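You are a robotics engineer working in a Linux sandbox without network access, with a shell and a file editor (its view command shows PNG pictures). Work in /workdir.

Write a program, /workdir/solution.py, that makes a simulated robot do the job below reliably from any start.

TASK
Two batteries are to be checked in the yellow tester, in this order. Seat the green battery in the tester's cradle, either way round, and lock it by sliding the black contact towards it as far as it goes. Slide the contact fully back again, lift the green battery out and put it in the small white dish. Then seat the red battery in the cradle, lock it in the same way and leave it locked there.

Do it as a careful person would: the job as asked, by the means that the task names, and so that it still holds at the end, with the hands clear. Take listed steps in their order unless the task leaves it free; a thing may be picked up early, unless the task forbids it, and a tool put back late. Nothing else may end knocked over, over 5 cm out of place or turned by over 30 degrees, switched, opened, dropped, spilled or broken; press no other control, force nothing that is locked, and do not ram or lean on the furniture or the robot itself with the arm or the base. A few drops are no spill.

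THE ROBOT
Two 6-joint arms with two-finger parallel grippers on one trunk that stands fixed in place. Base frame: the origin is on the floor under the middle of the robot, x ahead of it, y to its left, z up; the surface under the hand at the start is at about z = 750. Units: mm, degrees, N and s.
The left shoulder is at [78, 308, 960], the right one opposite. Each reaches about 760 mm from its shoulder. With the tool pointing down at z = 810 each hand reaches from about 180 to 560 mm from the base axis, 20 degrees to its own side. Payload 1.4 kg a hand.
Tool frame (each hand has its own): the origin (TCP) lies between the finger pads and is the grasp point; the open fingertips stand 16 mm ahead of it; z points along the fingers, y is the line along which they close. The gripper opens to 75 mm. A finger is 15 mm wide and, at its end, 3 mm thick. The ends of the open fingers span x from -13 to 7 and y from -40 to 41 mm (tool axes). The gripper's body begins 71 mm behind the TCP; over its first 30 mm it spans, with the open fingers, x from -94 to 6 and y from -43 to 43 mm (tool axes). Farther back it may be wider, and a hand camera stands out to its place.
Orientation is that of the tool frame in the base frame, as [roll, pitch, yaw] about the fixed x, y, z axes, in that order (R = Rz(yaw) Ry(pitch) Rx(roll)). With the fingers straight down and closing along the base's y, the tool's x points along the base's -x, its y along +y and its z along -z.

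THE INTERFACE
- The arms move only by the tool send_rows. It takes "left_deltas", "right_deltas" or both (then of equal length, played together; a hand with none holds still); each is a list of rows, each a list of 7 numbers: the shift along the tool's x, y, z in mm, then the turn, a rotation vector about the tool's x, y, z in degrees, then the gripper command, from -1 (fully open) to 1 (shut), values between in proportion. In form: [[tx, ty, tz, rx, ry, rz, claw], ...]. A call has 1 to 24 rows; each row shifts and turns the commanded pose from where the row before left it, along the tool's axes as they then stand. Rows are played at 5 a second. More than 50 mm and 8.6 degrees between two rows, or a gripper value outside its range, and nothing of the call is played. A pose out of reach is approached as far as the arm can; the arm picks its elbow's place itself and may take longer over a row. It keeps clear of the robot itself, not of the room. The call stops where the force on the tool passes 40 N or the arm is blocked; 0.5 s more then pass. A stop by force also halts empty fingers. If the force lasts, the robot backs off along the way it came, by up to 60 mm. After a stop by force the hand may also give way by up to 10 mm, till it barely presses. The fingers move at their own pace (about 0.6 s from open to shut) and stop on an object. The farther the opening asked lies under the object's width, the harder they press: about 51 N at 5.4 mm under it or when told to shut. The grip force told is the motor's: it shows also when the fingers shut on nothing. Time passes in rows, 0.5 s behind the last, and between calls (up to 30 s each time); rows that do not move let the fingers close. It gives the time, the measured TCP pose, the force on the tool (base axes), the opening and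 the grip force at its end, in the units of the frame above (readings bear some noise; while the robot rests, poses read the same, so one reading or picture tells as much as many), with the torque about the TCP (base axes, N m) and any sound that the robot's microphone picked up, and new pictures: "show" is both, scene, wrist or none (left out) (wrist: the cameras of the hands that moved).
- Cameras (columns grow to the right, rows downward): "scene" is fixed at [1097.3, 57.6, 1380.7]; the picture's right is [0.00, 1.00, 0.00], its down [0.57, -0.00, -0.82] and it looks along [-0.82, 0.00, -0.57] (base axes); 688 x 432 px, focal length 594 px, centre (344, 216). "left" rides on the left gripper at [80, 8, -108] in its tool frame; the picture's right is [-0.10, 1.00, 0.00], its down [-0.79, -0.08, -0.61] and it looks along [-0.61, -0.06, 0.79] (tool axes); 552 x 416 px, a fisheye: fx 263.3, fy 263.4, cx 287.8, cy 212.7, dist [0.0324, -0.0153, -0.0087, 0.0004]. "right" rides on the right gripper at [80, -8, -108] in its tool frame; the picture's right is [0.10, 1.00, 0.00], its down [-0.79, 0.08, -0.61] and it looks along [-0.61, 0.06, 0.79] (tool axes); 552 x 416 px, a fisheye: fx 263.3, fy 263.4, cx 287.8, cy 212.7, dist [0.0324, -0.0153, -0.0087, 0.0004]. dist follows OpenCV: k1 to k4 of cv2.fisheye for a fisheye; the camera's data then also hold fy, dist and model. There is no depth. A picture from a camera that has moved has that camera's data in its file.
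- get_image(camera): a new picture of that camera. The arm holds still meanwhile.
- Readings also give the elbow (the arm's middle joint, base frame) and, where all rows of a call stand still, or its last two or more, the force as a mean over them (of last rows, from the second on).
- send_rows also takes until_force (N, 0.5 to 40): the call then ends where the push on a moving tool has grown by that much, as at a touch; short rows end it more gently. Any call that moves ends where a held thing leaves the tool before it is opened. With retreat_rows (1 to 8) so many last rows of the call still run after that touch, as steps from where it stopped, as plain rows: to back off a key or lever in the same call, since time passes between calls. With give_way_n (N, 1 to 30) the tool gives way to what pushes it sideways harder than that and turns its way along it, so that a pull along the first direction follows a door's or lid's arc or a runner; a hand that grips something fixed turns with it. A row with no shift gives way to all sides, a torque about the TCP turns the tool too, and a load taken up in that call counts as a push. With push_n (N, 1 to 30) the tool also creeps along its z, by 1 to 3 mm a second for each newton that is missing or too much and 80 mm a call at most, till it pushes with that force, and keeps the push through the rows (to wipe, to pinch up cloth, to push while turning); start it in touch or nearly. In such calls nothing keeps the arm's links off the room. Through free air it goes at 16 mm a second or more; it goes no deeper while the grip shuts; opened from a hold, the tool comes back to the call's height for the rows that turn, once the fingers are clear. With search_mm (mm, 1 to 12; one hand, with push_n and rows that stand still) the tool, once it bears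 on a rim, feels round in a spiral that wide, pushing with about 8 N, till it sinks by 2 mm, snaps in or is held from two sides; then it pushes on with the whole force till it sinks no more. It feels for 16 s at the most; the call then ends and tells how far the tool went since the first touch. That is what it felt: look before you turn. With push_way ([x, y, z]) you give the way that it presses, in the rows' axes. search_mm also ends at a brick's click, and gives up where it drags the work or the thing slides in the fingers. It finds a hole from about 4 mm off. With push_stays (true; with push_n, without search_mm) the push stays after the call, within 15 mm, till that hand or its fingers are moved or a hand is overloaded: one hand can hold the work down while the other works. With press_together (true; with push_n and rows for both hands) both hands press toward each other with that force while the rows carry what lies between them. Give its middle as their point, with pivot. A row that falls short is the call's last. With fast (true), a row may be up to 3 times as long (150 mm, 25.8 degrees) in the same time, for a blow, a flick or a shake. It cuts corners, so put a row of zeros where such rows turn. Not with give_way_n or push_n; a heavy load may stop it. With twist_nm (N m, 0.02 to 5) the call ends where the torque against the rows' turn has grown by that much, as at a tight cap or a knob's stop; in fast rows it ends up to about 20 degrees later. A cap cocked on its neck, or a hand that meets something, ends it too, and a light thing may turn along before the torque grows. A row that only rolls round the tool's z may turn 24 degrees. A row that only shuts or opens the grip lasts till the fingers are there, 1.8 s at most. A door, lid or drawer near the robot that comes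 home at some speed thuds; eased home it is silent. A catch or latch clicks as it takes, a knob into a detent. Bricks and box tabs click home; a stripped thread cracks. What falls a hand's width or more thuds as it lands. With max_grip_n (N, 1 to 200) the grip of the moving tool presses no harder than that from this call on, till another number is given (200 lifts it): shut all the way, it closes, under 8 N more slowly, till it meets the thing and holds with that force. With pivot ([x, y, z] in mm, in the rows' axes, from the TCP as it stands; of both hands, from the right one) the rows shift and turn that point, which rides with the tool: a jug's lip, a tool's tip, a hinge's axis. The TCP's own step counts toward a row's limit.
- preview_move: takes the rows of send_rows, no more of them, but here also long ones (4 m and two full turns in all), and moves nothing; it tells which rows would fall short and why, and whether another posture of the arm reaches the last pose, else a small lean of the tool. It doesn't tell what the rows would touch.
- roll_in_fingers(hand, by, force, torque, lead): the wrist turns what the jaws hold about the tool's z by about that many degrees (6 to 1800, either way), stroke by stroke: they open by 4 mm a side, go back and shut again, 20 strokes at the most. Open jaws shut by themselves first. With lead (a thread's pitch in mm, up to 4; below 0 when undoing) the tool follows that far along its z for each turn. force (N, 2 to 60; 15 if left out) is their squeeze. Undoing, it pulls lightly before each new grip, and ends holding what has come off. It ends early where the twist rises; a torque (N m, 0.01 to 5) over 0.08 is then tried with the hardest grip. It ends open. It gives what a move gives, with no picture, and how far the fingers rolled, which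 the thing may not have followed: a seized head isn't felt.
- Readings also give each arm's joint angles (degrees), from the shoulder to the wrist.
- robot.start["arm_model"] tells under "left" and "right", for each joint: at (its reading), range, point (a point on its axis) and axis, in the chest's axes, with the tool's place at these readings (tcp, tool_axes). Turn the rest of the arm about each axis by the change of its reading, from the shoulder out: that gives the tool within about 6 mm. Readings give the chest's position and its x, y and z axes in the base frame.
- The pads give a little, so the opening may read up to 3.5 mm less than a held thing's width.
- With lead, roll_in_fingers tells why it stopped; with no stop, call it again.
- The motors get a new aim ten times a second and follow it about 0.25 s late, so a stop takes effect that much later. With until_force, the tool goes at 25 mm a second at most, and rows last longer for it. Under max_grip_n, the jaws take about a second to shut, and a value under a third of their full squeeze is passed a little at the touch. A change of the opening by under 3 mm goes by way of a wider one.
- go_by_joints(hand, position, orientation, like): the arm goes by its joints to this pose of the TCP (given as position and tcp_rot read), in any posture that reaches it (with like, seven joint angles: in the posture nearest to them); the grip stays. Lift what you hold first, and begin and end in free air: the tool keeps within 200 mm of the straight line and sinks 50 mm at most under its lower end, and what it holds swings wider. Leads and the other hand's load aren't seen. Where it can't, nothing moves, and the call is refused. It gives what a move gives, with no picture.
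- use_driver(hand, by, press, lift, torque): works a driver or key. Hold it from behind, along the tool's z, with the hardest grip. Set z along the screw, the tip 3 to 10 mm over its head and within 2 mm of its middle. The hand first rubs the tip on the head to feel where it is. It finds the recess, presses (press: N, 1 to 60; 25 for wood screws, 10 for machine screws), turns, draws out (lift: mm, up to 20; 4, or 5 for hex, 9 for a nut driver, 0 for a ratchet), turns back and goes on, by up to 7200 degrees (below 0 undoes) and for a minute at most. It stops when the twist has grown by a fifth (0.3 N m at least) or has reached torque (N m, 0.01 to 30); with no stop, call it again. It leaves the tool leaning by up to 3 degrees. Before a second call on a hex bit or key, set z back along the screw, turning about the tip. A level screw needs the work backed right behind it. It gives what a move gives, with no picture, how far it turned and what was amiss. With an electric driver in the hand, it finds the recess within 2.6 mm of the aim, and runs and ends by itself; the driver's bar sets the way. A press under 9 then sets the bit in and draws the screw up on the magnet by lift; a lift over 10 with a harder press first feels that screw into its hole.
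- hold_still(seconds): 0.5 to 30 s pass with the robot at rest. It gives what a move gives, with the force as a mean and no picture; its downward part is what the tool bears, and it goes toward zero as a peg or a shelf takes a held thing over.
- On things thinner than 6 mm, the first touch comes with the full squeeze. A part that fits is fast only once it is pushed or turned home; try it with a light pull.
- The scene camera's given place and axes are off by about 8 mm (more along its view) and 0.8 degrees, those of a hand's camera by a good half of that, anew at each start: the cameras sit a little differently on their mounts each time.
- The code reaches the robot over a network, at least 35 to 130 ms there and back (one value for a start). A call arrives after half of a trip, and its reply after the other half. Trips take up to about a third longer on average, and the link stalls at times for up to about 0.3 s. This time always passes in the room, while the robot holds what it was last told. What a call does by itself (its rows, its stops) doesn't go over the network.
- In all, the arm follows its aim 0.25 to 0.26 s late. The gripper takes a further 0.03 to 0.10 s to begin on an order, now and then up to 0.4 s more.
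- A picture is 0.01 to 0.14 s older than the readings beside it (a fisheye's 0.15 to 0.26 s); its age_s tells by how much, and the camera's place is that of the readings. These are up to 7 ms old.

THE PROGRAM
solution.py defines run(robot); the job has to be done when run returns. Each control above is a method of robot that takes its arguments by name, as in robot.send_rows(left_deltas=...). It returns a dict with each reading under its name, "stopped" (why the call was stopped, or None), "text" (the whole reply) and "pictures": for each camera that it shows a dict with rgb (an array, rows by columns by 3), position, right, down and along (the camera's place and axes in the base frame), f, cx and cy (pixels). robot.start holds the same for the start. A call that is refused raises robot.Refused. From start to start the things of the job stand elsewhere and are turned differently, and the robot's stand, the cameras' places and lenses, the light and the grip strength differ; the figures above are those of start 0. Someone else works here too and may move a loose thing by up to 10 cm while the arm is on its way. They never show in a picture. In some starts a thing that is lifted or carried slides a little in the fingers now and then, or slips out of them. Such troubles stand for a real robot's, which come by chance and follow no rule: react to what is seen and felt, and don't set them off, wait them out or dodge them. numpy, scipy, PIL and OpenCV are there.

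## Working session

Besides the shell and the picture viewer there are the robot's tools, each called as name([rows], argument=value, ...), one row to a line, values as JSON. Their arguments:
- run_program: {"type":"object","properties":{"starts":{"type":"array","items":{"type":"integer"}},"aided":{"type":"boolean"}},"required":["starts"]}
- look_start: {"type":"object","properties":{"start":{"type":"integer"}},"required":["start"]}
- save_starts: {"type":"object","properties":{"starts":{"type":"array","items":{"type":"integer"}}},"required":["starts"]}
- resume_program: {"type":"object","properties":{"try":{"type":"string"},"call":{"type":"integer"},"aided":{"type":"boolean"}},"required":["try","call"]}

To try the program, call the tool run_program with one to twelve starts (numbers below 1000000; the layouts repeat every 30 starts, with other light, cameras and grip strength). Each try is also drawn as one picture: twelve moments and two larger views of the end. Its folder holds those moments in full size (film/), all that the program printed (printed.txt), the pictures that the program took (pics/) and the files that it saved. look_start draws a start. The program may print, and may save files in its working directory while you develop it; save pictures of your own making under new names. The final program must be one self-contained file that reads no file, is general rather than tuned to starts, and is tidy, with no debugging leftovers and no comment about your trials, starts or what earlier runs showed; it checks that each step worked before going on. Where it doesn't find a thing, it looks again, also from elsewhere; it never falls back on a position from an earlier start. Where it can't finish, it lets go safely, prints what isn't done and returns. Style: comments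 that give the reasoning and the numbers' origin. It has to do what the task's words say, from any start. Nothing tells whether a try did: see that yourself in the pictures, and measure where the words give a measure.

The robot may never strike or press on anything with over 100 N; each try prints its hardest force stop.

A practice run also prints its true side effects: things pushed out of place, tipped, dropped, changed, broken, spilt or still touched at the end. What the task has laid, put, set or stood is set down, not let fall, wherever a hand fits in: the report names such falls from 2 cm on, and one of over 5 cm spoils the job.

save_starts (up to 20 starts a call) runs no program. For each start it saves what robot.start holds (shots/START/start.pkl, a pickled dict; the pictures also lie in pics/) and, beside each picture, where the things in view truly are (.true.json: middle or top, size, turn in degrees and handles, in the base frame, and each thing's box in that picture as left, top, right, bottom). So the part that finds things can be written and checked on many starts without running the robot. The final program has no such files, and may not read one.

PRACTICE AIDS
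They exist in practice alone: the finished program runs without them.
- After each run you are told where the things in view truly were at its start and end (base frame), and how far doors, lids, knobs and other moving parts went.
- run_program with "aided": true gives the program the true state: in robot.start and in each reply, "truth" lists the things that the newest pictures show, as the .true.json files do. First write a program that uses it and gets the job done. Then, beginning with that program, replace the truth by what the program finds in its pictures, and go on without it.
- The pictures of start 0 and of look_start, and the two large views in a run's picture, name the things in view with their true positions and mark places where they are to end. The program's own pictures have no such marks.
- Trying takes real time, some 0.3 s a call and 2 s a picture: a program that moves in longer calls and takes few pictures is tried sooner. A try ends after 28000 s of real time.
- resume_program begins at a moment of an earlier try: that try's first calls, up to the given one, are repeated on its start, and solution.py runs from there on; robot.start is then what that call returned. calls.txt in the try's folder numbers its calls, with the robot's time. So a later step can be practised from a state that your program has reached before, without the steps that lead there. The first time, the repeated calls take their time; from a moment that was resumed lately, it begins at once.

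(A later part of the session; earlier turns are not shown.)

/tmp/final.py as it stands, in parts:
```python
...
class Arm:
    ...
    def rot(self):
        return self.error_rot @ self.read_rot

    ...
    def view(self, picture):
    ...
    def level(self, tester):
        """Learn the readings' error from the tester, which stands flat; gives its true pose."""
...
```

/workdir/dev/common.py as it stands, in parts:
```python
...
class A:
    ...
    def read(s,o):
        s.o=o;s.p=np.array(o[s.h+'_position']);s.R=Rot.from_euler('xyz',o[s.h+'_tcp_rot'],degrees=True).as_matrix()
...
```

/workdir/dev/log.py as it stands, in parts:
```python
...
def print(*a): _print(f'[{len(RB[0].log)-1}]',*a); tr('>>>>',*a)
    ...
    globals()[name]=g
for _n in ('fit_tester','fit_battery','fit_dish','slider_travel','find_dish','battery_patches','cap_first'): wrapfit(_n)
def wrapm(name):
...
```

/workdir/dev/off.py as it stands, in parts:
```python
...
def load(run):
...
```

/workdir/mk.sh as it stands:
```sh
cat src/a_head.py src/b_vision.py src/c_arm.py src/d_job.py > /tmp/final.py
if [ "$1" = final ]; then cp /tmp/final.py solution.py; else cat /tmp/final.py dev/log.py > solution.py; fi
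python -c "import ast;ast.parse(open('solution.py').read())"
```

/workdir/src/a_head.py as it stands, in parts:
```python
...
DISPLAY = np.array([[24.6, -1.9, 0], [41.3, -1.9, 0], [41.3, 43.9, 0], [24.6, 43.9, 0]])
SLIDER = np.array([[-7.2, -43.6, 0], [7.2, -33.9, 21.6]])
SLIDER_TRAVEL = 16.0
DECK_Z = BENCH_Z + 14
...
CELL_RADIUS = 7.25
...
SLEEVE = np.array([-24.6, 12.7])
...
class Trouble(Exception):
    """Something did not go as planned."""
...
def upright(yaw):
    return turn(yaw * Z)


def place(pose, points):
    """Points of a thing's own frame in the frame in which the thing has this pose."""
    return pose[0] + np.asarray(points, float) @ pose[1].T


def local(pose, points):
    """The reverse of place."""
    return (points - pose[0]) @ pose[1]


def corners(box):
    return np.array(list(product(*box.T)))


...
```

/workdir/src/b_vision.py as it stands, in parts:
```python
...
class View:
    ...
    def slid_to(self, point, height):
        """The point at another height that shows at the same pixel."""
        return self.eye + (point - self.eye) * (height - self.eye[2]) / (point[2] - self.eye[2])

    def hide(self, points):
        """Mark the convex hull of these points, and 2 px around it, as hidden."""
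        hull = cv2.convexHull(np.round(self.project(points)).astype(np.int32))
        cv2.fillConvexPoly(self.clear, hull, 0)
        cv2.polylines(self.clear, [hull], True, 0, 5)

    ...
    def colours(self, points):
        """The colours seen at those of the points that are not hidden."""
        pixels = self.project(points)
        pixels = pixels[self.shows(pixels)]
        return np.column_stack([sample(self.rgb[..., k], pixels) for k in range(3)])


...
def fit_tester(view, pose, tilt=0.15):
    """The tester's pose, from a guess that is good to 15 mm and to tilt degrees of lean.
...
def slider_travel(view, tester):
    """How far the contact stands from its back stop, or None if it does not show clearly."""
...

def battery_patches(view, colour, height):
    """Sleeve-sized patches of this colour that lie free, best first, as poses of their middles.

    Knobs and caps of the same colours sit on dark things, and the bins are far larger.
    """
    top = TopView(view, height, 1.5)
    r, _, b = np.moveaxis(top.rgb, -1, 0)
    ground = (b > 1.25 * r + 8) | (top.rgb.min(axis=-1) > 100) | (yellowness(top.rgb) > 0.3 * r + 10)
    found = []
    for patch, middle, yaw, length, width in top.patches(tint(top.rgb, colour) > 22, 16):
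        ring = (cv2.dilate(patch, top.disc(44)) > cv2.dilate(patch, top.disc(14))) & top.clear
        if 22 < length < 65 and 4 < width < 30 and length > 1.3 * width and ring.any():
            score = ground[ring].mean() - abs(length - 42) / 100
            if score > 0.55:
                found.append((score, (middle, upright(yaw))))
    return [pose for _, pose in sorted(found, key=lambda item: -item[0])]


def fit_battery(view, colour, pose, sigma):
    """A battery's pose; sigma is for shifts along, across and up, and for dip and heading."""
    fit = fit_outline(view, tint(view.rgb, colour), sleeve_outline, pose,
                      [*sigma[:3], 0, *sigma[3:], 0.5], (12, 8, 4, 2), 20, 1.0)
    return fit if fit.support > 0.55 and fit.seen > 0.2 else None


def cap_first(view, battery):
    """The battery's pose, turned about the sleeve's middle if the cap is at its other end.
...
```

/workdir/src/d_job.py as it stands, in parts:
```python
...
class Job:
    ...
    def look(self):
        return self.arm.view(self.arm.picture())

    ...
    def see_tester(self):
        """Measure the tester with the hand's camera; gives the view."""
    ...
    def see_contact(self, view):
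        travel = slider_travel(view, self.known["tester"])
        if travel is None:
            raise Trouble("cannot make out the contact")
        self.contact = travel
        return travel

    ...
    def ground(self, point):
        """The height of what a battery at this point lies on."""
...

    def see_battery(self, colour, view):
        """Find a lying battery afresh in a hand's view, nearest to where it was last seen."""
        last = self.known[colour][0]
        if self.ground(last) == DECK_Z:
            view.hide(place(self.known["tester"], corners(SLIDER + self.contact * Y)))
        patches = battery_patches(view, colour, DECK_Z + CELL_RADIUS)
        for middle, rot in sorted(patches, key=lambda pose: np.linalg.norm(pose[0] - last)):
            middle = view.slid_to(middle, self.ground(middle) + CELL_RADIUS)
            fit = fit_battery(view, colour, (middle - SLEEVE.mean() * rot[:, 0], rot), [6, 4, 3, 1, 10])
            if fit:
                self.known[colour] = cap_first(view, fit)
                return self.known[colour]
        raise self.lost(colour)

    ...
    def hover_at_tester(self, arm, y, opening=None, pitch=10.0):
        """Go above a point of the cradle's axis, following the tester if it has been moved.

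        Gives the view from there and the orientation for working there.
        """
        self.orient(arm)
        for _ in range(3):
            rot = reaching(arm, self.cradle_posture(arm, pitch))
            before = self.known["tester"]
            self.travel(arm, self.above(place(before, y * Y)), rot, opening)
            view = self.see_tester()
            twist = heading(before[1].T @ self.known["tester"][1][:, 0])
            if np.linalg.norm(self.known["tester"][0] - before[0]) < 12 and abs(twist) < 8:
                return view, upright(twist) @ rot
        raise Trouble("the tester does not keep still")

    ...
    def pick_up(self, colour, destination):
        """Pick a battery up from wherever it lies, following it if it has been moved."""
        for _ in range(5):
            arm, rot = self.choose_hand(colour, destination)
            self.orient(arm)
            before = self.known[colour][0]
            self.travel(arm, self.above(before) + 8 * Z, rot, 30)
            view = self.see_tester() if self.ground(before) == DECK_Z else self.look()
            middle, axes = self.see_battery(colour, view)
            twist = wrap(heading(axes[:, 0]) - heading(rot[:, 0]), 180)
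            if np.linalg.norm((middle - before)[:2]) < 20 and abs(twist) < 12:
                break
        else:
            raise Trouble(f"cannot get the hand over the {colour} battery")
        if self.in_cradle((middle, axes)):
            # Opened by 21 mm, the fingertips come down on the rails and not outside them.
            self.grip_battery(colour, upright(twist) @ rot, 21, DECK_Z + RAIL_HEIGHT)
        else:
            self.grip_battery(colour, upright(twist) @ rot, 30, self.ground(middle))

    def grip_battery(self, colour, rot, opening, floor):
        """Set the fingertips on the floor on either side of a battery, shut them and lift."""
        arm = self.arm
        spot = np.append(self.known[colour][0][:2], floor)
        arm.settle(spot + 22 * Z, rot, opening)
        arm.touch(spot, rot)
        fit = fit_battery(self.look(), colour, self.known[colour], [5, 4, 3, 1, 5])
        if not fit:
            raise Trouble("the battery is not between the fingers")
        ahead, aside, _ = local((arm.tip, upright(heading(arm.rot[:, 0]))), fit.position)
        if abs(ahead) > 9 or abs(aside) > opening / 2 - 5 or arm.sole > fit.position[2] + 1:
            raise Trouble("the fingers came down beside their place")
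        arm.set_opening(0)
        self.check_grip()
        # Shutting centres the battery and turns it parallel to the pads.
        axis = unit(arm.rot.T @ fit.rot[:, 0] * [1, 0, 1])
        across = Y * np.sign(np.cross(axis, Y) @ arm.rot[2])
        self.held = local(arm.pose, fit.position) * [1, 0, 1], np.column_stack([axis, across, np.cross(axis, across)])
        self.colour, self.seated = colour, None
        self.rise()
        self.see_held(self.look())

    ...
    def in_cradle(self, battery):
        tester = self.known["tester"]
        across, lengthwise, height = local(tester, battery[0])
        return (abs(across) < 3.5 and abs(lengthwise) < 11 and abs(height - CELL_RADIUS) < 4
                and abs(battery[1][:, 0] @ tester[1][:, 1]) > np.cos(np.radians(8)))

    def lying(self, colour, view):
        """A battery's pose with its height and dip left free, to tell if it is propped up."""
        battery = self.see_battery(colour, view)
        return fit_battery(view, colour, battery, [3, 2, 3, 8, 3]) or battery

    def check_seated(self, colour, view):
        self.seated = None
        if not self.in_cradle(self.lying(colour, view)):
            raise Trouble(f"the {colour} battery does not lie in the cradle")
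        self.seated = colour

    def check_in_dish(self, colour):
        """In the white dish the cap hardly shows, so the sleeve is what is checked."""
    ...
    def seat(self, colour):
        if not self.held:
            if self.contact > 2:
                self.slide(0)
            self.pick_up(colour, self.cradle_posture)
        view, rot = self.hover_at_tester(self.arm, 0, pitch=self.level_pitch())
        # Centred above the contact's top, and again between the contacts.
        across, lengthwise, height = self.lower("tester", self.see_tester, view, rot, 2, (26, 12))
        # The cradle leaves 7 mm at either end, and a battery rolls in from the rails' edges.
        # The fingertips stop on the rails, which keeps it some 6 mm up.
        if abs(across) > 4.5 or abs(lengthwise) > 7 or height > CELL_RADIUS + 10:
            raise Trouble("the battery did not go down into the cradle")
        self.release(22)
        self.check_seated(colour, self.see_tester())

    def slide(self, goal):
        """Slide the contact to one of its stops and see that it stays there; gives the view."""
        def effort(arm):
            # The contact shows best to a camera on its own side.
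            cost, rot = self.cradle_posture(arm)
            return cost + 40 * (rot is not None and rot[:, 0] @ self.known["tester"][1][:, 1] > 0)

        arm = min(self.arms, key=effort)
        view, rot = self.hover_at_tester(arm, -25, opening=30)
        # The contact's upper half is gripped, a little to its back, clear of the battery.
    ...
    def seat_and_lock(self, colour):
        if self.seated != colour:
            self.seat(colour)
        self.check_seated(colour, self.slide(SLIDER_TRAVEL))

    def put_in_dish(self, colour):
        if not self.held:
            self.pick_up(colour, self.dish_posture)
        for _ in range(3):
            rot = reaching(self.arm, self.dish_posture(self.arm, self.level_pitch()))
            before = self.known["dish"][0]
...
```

View /tmp/m.png

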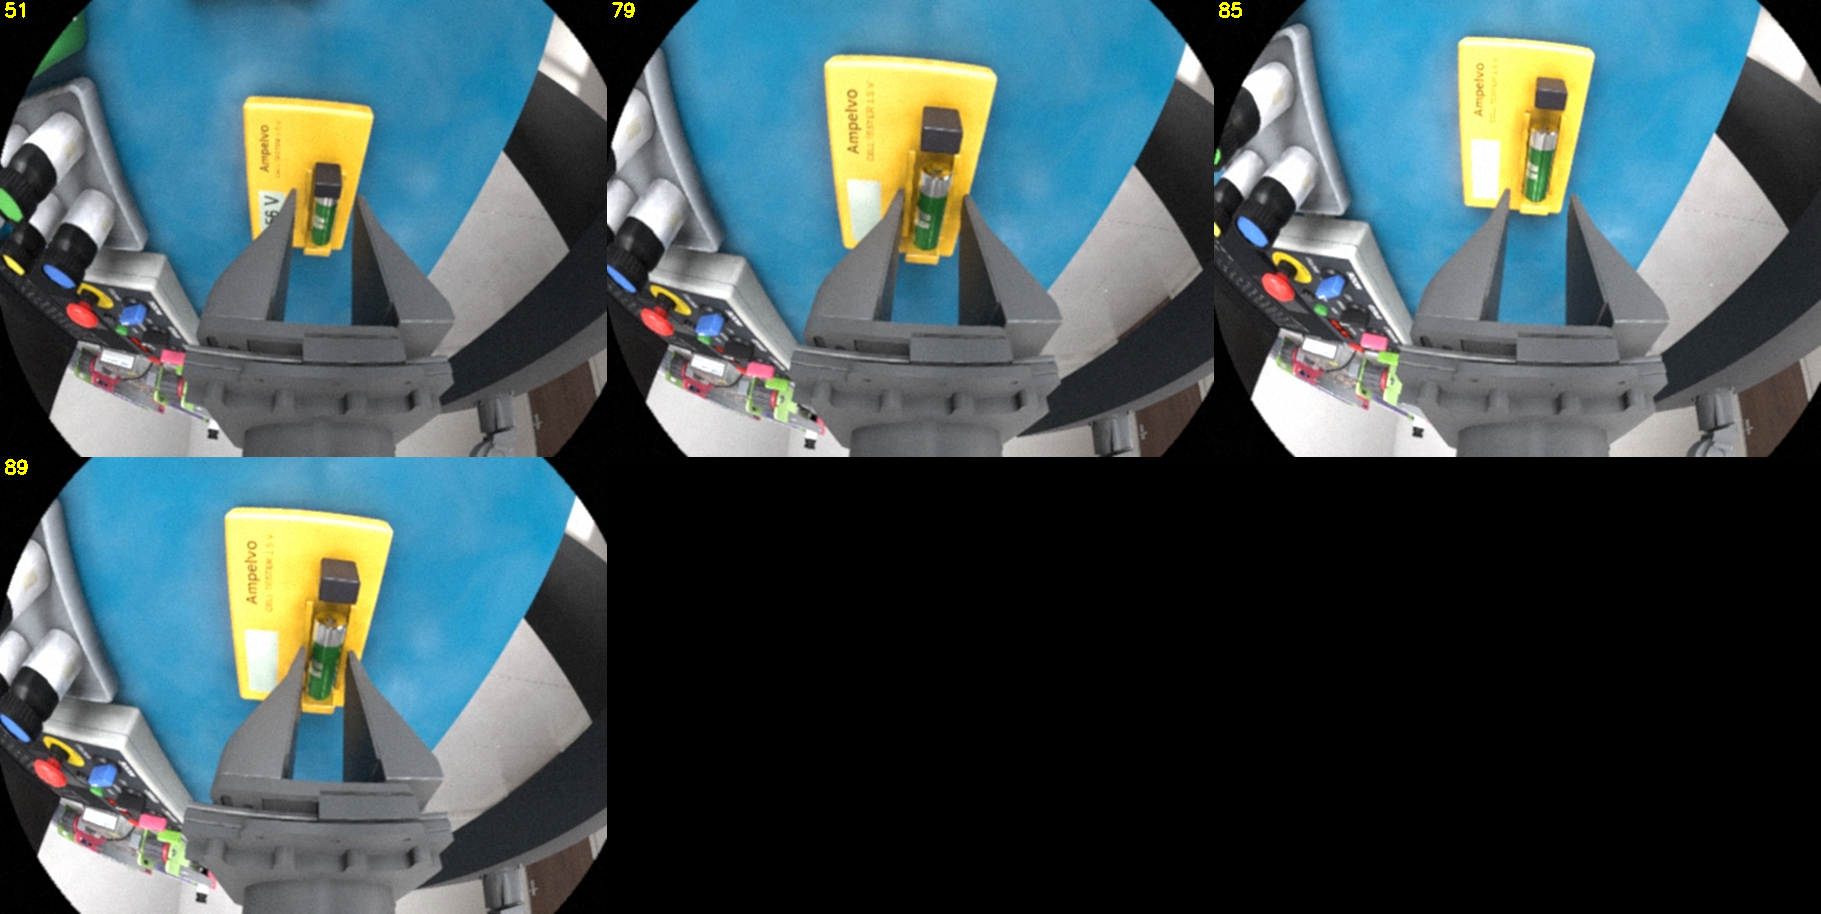

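```bash
cd /workdir && cat > dev/t_cradle.py <<'E'
exec(open('dev/off.py').read())
import glob,os
def lit(view,T):
    g=np.array([[x,y,0] for x in np.arange(27,39.1,1) for y in np.arange(1,41.1,1)])
    rgb=view.colours(place(T,g))
    if len(rgb)<5: return len(rgb)/len(g),0
    b=rgb.max(axis=1)
    return len(rgb)/len(g),np.mean(b<0.7*np.percentile(b,85))
for run in sys.argv[1:]:
    log,arms,at=load(run);st=pickle.load(open(f'runs/{run}/state.pkl','rb'));n=0
    for k,s in st.items():
        if 'scene' in log[k][2]['pictures'] or s['held'] is not None or s['known']['tester'] is None: continue
        a,pic=at(k);a.error_shift,a.error_rot,a.mount=s['arms'][a.side]
        if np.linalg.norm((a.tip-s['known']['tester'][0])[:2])>50 or a.opening<18: continue
        f=fit_tester(a.view(pic),s['known']['tester'])
        if not f: continue
        T=a.level(f);v=a.view(pic)
        tr={t['name']:t for t in log[k][2].get('truth',[]) if t['name']!='aa battery'}
        bs=[t for t in log[k][2].get('truth',[]) if t['name']=='aa battery']
        tc=tr.get('tester cradle');TT=(np.array(tc.get('centre') or tc['top'],float),upright(tc['yaw'])) if tc else None
        bt=[local(TT,np.array(b['centre'],float)) for b in bs] if TT else []
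        bt=[b for b in bt if np.abs(b[:2]).max()<20]
        sl=slider_travel(v,T)
        out=f'{run} {k:3d} {a.side[0]} tip {local(T,a.tip)} sl {sl if sl is None else round(sl,1)} lit {np.round(lit(v,T),2).tolist()} true {bt[0] if bt else None}'
        if bt and sl is not None and sl<3:
            v.hide(place(T,corners(SLIDER+sl*Y)))
            for colour in('green','red'):
                for m,r in battery_patches(v,colour,DECK_Z+CELL_RADIUS):
                    if np.linalg.norm(m-T[0])>30: continue
                    for sg in ([6,4,3,1,10],[6,4,.3,.3,10]):
                        f=fit_battery(v,colour,(m-SLEEVE.mean()*r[:,0],r),sg)
                        if f:
                            c=cap_first(v,f);out+=f' | {local(T,c[0])} s{f.support:.2f} th{f.measure:.1f}'
                            if sg[2]>1: out+=f' slid {local(T,v.slid_to(c[0],DECK_Z+CELL_RADIUS))[1]:.1f}'
                        else: out+=' | none'
        print(out);n+=1
        if n>=13: break
E
python dev/t_cradle.py 008_start7 008_start3 008_start2 008_start12 2>&1 | cut -c1-220
```

```text
008_start7   4 l tip [12.1  3.  97.3] sl 1.3 lit [1.0, 0.0] true None
008_start7   5 l tip [11.9  2.7 96.9] sl 1.2 lit [1.0, 0.0] true None
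008_start7  29 l tip [-1.4  2.7 33.3] sl 0.5 lit [1.0, 0.0] true [-4. -2.  7.] | [-2.1  1.8  4.5] s0.83 th1.4 slid 3.8 | [-1.9  3.4  6.9] s0.76 th1.5
008_start7  36 r tip [ -2.1 -25.3  31.9] sl 0.6 lit [0.56, 0.0] true [-4. -2.  7.] | [-2.2  5.4  3.7] s0.83 th1.2 slid 2.2 | [-1.9  2.4  7.1] s0.72 th1.4
008_start7  38 r tip [ -0.5 -38.6  31.1] sl 0.7 lit [0.2, 0.0] true [-4. -2.  7.] | [-2.2  5.9  3.4] s0.72 th1.4 slid 2.1 | [-1.7  2.1  7.1] s0.67 th1.5
008_start7  40 r tip [ -1.2 -39.9  14.5] sl 0.7 lit [0.01, 0.0] true [-4. -2.  7.] | [-2.1  6.4  3.6] s0.72 th1.3 slid 2.1 | [-1.7  2.3  7.1] s0.65 th1.4
008_start7  51 r tip [  1.2 -23.2  31.2] sl 16.2 lit [0.48, 0.21] true [-8. -1.  7.]
008_start7  54 r tip [  0.7 -25.4  33.5] sl 16.2 lit [0.46, 0.21] true [-8. -1.  7.]
008_start7  56 r tip [  1.5 -24.8  33.8] sl 16.4 lit [0.43, 0.19] true [-8. -1.  7.]
008_start7  59 r tip [ -0.  -25.6  12.9] sl 16.3 lit [0.13, 0.21] true [-8. -1.  7.]
008_start7  72 r tip [ -0.8 -41.1  33.5] sl 0.8 lit [0.2, 0.0] true [-7.  -1.9  7. ] | [-1.9 11.7  1.6] s0.72 th1.3 slid 5.6 | [-1.4  6.3  7.2] s0.59 th1.6
008_start7  74 r tip [-0.9  8.2 41.8] sl 0.4 lit [1.0, 0.0] true [-7.  -1.9  7. ] | [-1.5  8.7  3. ] s0.87 th1.1 slid 6.0 | [-1.3  6.3  7.1] s0.65 th1.2
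008_start7  79 r tip [-2.6  7.2  2.5] sl 0.4 lit [0.81, 0.0] true [-7.  -1.9  7. ] | [-1.9  8.6  4.3] s0.87 th1.0 slid 5.9 | [-1.6  6.1  7.1] s0.70 th1.1
008_start3   4 l tip [ 7.2 31.  95.1] sl 1.6 lit [1.0, 0.0] true None
008_start3   5 l tip [ 7.3 31.  95.3] sl 1.5 lit [1.0, 0.0] true None
008_start3  30 l tip [-2.5  2.  31.6] sl 9.7 lit [1.0, 0.0] true [0. 0. 7.]
008_start3  35 r tip [11.6 -1.3 99.1] sl 0.6 lit [1.0, 0.0] true [0. 0. 7.] | [0.1 3.2 3.4] s0.91 th1.3 slid 1.2 | [0.5 1.2 7.1] s0.76 th1.4
008_start3  36 r tip [11.3 -1.5 99.1] sl 0.6 lit [1.0, 0.0] true [0. 0. 7.] | [0.1 3.3 3.2] s0.91 th1.3 slid 1.2 | [0.5 1.1 7.1] s0.76 th1.4
008_start3  38 r tip [ -2.7 -23.8  34.8] sl 0.7 lit [0.63, 0.0] true [0. 0. 7.] | [-0.5  4.6  2.8] s0.82 th1.2 slid 0.5 | [-0.4  0.2  7.1] s0.67 th1.4
008_start3  40 r tip [ -1.5 -39.8  31.3] sl 0.8 lit [0.14, 0.0] true [0. 0. 7.] | [-0.6  2.8  4.5] s0.81 th1.4 slid -0.0 | [-0.5 -0.5  7.2] s0.84 th1.5
008_start3  42 r tip [  0.7 -40.   14.1] sl 0.9 lit [0.0, 0.0] true [0. 0. 7.] | [-0.7  3.9  3.8] s0.76 th1.4 slid -0.3 | [-0.5 -0.9  7.2] s0.76 th1.6
008_start3  53 r tip [ -0.5 -24.3  31.8] sl 16.5 lit [0.44, 0.16] true [-8. -1.  7.]
008_start3  56 r tip [ -0.6 -24.7  33.4] sl 16.6 lit [0.48, 0.19] true [-8. -1.  7.]
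008_start3  60 r tip [  0.1 -24.7  31.4] sl 16.5 lit [0.4, 0.17] true [-8. -1.  7.]
008_start3  62 r tip [  0.5 -23.9  15.5] sl 16.5 lit [0.15, 0.14] true [-8. -1.  7.]
008_start3  75 r tip [  2.5 -37.9  35.9] sl 0.9 lit [0.1, 0.0] true [-8.  0.  7.] | [-0.1 12.5  2.6] s0.76 th1.4 slid 7.4 | [0.1 8.4 7.1] s0.61 th1.6
008_start2   4 l tip [12.2  1.5 97.3] sl 1.2 lit [1.0, 0.0] true None
008_start2   5 l tip [12.   1.2 97.4] sl 1.1 lit [1.0, 0.0] true None
008_start2  27 l tip [-1.6  2.1 32. ] sl 0.8 lit [1.0, 0.0] true [-3.  2.  7.] | [1.7 2.7 6.4] s0.85 th1.0 slid 3.2 | [1.7 3.1 7.2] s0.80 th1.0
008_start2  31 r tip [ 6.4 -7.4 97.6] sl 0.0 lit [1.0, 0.0] true [-3.  2.  7.] | [2.3 1.5 7.6] s0.87 th1.2 slid 1.7 | [2.3 1.7 7.3] s0.87 th1.2
008_start2  32 r tip [ 6.3 -6.9 97.2] sl 0.1 lit [1.0, 0.0] true [-3.  2.  7.] | [2.3 1.6 7.5] s0.87 th1.2 slid 1.7 | [2.3 1.7 7.3] s0.89 th1.2
008_start2  34 r tip [ -3.3 -24.4  33.9] sl 0.3 lit [0.71, 0.0] true [-3.  2.  7.] | [1.8 3.3 5.5] s0.87 th1.2 slid 1.7 | [1.9 1.8 7.2] s0.85 th1.2
008_start2  36 r tip [ -1.4 -39.2  31.9] sl 0.5 lit [0.22, 0.0] true [-3.  2.  7.] | [1.5 4.5 4.7] s0.85 th1.2 slid 1.8 | [1.6 1.8 7.2] s0.85 th1.3
008_start2  38 r tip [ -0.3 -39.8  14.9] sl 0.6 lit [0.01, 0.0] true [-3.  2.  7.] | [1.7 4.2 5.3] s0.74 th1.2 slid 1.7 | [1.7 1.7 7.2] s0.72 th1.3
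008_start2  49 r tip [  1.1 -22.8  32.9] sl 16.4 lit [0.52, 0.28] true [-8.  2.  7.]
008_start2  52 r tip [ -0.2 -25.   32.4] sl 16.2 lit [0.5, 0.29] true [-8.  2.  7.]
008_start2  54 r tip [  0.9 -24.4  33.5] sl 16.4 lit [0.48, 0.29] true [-8.  2.  7.]
008_start2  56 r tip [ -0.2 -24.3  14.2] sl 16.4 lit [0.19, 0.28] true [-8.  2.  7.]
008_start2  69 r tip [  3.8 -38.8  35.5] sl 0.8 lit [0.12, 0.0] true [-8.  2.  7.] | [ 1.  11.7  2.2] s0.85 th1.3 slid 6.2 | [1.2 4.7 7.2] s0.65 th1.5
008_start12   4 l tip [-1.6  7.7 98.2] sl 0.7 lit [1.0, 0.0] true None
008_start12   5 l tip [-1.6  7.6 98.4] sl 0.8 lit [1.0, 0.0] true None
008_start12  26 l tip [ 0.1 -0.8 33.2] sl 0.5 lit [1.0, 0.0] true [ 1. -2.  7.] | [-2.1  0.1  6.7] s0.86 th1.0 slid 0.4 | [-2.   0.4  7.2] s0.86 th1.1
008_start12  31 r tip [ -4.6 -11.6  94.2] sl -0.6 lit [1.0, 0.0] true [ 1. -2.  7.] | [-2.5  0.8  4.5] s0.94 th0.9 slid -2.2 | [-2.4 -2.6  7.2] s0.90 th1.0
008_start12  32 r tip [ -4.6 -11.5  94.2] sl -0.7 lit [1.0, 0.0] true [ 1. -2.  7.] | [-2.6  0.5  4.7] s0.97 th0.9 slid -2.2 | [-2.5 -2.6  7.2] s0.97 th1.0
008_start12  34 r tip [ -0.9 -26.   35.2] sl 0.5 lit [0.86, 0.0] true [ 1. -2.  7.] | [-1.9  3.7  3.6] s0.89 th1.1 slid -1.1 | [-1.9 -1.8  7.2] s0.85 th1.0
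008_start12  36 r tip [ -3.3 -36.3  30.7] sl 0.5 lit [0.74, 0.0] true [ 1. -2.  7.] | [-2.1  4.4  3.4] s0.81 th1.1 slid -1.2 | [-1.8 -1.9  7.2] s0.84 th1.2
008_start12  38 r tip [ -0.3 -38.4  15.4] sl 0.6 lit [0.2, 0.0] true [ 1. -2.  7.] | [-2.   7.6  2.4] s0.77 th1.0 slid -0.9 | [-1.7 -2.1  7.1] s0.80 th1.3
008_start12  49 r tip [  2.4 -20.7  31.7] sl 16.4 lit [0.75, 0.35] true [-8. -2.  7.]
008_start12  53 r tip [  0.2 -26.7  32.6] sl 16.3 lit [0.49, 0.29] true [-8. -2.  7.]
008_start12  55 r tip [  0.4 -24.8  35.3] sl 16.4 lit [0.55, 0.3] true [-8. -2.  7.]
008_start12  57 r tip [ -1.  -23.1  13.9] sl 16.5 lit [0.4, 0.32] true [-8. -2.  7.]
008_start12  70 r tip [  1.6 -37.8  35.5] sl 0.6 lit [0.23, 0.0] true [-7.  1.  7.] | [ 1.3 10.7  5.1] s0.89 th0.8 slid 7.9 | [1.2 8.  7.1] s0.82 th0.9
```

```bash
cd /workdir && python - <<'E'
import re
p='src/b_vision.py';s=open(p).read()
s=s.replace('''def battery_patches(view, colour, height):''','''def shows_reading(view, tester):
    """Whether the display bears digits, which darken a fifth of it when a battery is locked in."""
    low, high = DISPLAY[0] + 2.5, DISPLAY[2] - 2.5
    inside = [[x, y, 0] for x in np.arange(low[0], high[0]) for y in np.arange(low[1], high[1])]
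    bright = view.colours(place(tester, inside)).max(axis=1)
    return len(bright) > 0.3 * len(inside) and np.mean(bright < 0.7 * np.percentile(bright, 85)) > 0.05


def battery_patches(view, colour, height):''')
open(p,'w').write(s)
p='src/d_job.py';s=open(p).read()
s=s.replace('''    def see_battery(self, colour, view):''','''    def look_at(self, point):
        """A view of a point; on the tester, heights are taken from the deck in that same view."""
        return self.see_tester() if self.ground(point) == DECK_Z else self.look()

    def fit_lying(self, colour, view, guess, sigma):
        """On the deck a battery mirrors the yellow and looks thinner, so it seems sunk into it."""
        fit = fit_battery(view, colour, guess, sigma)
        if fit and self.ground(fit.position) == DECK_Z and fit.position[2] < DECK_Z + CELL_RADIUS:
            return fit._replace(position=view.slid_to(fit.position, DECK_Z + CELL_RADIUS))
        return fit

    def see_battery(self, colour, view):''')
s=s.replace('''            fit = fit_battery(view, colour, (middle - SLEEVE.mean() * rot[:, 0], rot), [6, 4, 3, 1, 10])''','''            fit = self.fit_lying(colour, view, (middle - SLEEVE.mean() * rot[:, 0], rot), [6, 4, 3, 1, 10])''')
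s=s.replace('''            view = self.see_tester() if self.ground(before) == DECK_Z else self.look()
            middle, axes = self.see_battery(colour, view)''','''            middle, axes = self.see_battery(colour, self.look_at(before))''')
s=s.replace('''        fit = fit_battery(self.look(), colour, self.known[colour], [5, 4, 3, 1, 5])''','''        fit = self.fit_lying(colour, self.look_at(spot), self.known[colour], [5, 4, 3, 1, 5])''')
s=s.replace('''        return fit_battery(view, colour, battery, [3, 2, 3, 8, 3]) or battery''','''        return self.fit_lying(colour, view, battery, [3, 2, 3, 8, 3]) or battery''')
s=s.replace('''    def check_seated(self, colour, view):
        self.seated = None
        if not self.in_cradle(self.lying(colour, view)):
            raise Trouble(f"the {colour} battery does not lie in the cradle")
        self.seated = colour

''','')
s=s.replace('''        self.check_seated(colour, self.see_tester())
''','''        if not self.in_cradle(self.lying(colour, self.see_tester())):
            raise Trouble(f"the {colour} battery does not lie in the cradle")
        self.seated = colour
''')
s=s.replace('''and see that it stays there; gives the view."""''','''and see that it stays there."""''')
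s=s.replace('''        view = self.see_tester()
        if way * (goal - self.see_contact(view)) > 1.5:
            raise Trouble("the contact is not at its stop")
        return view
''','''        if way * (goal - self.see_contact(self.see_tester())) > 1.5:
            raise Trouble("the contact is not at its stop")
''')
s=s.replace('''        self.check_seated(colour, self.slide(SLIDER_TRAVEL))
''','''        self.slide(SLIDER_TRAVEL)
        # From above the cradle's middle the fingers hide nothing of the display.
        view, _ = self.hover_at_tester(self.arm, 5)
        if not shows_reading(view, self.known["tester"]):
            self.seated = None
            raise Trouble("the display shows no reading")
''')
open(p,'w').write(s)
p='dev/log.py';s=open(p).read()
s=s.replace("'cap_first')","'cap_first','shows_reading')")
open(p,'w').write(s)
E
sh mk.sh; grep -n "check_seated" src/*.py
```

```text
(no output)
```

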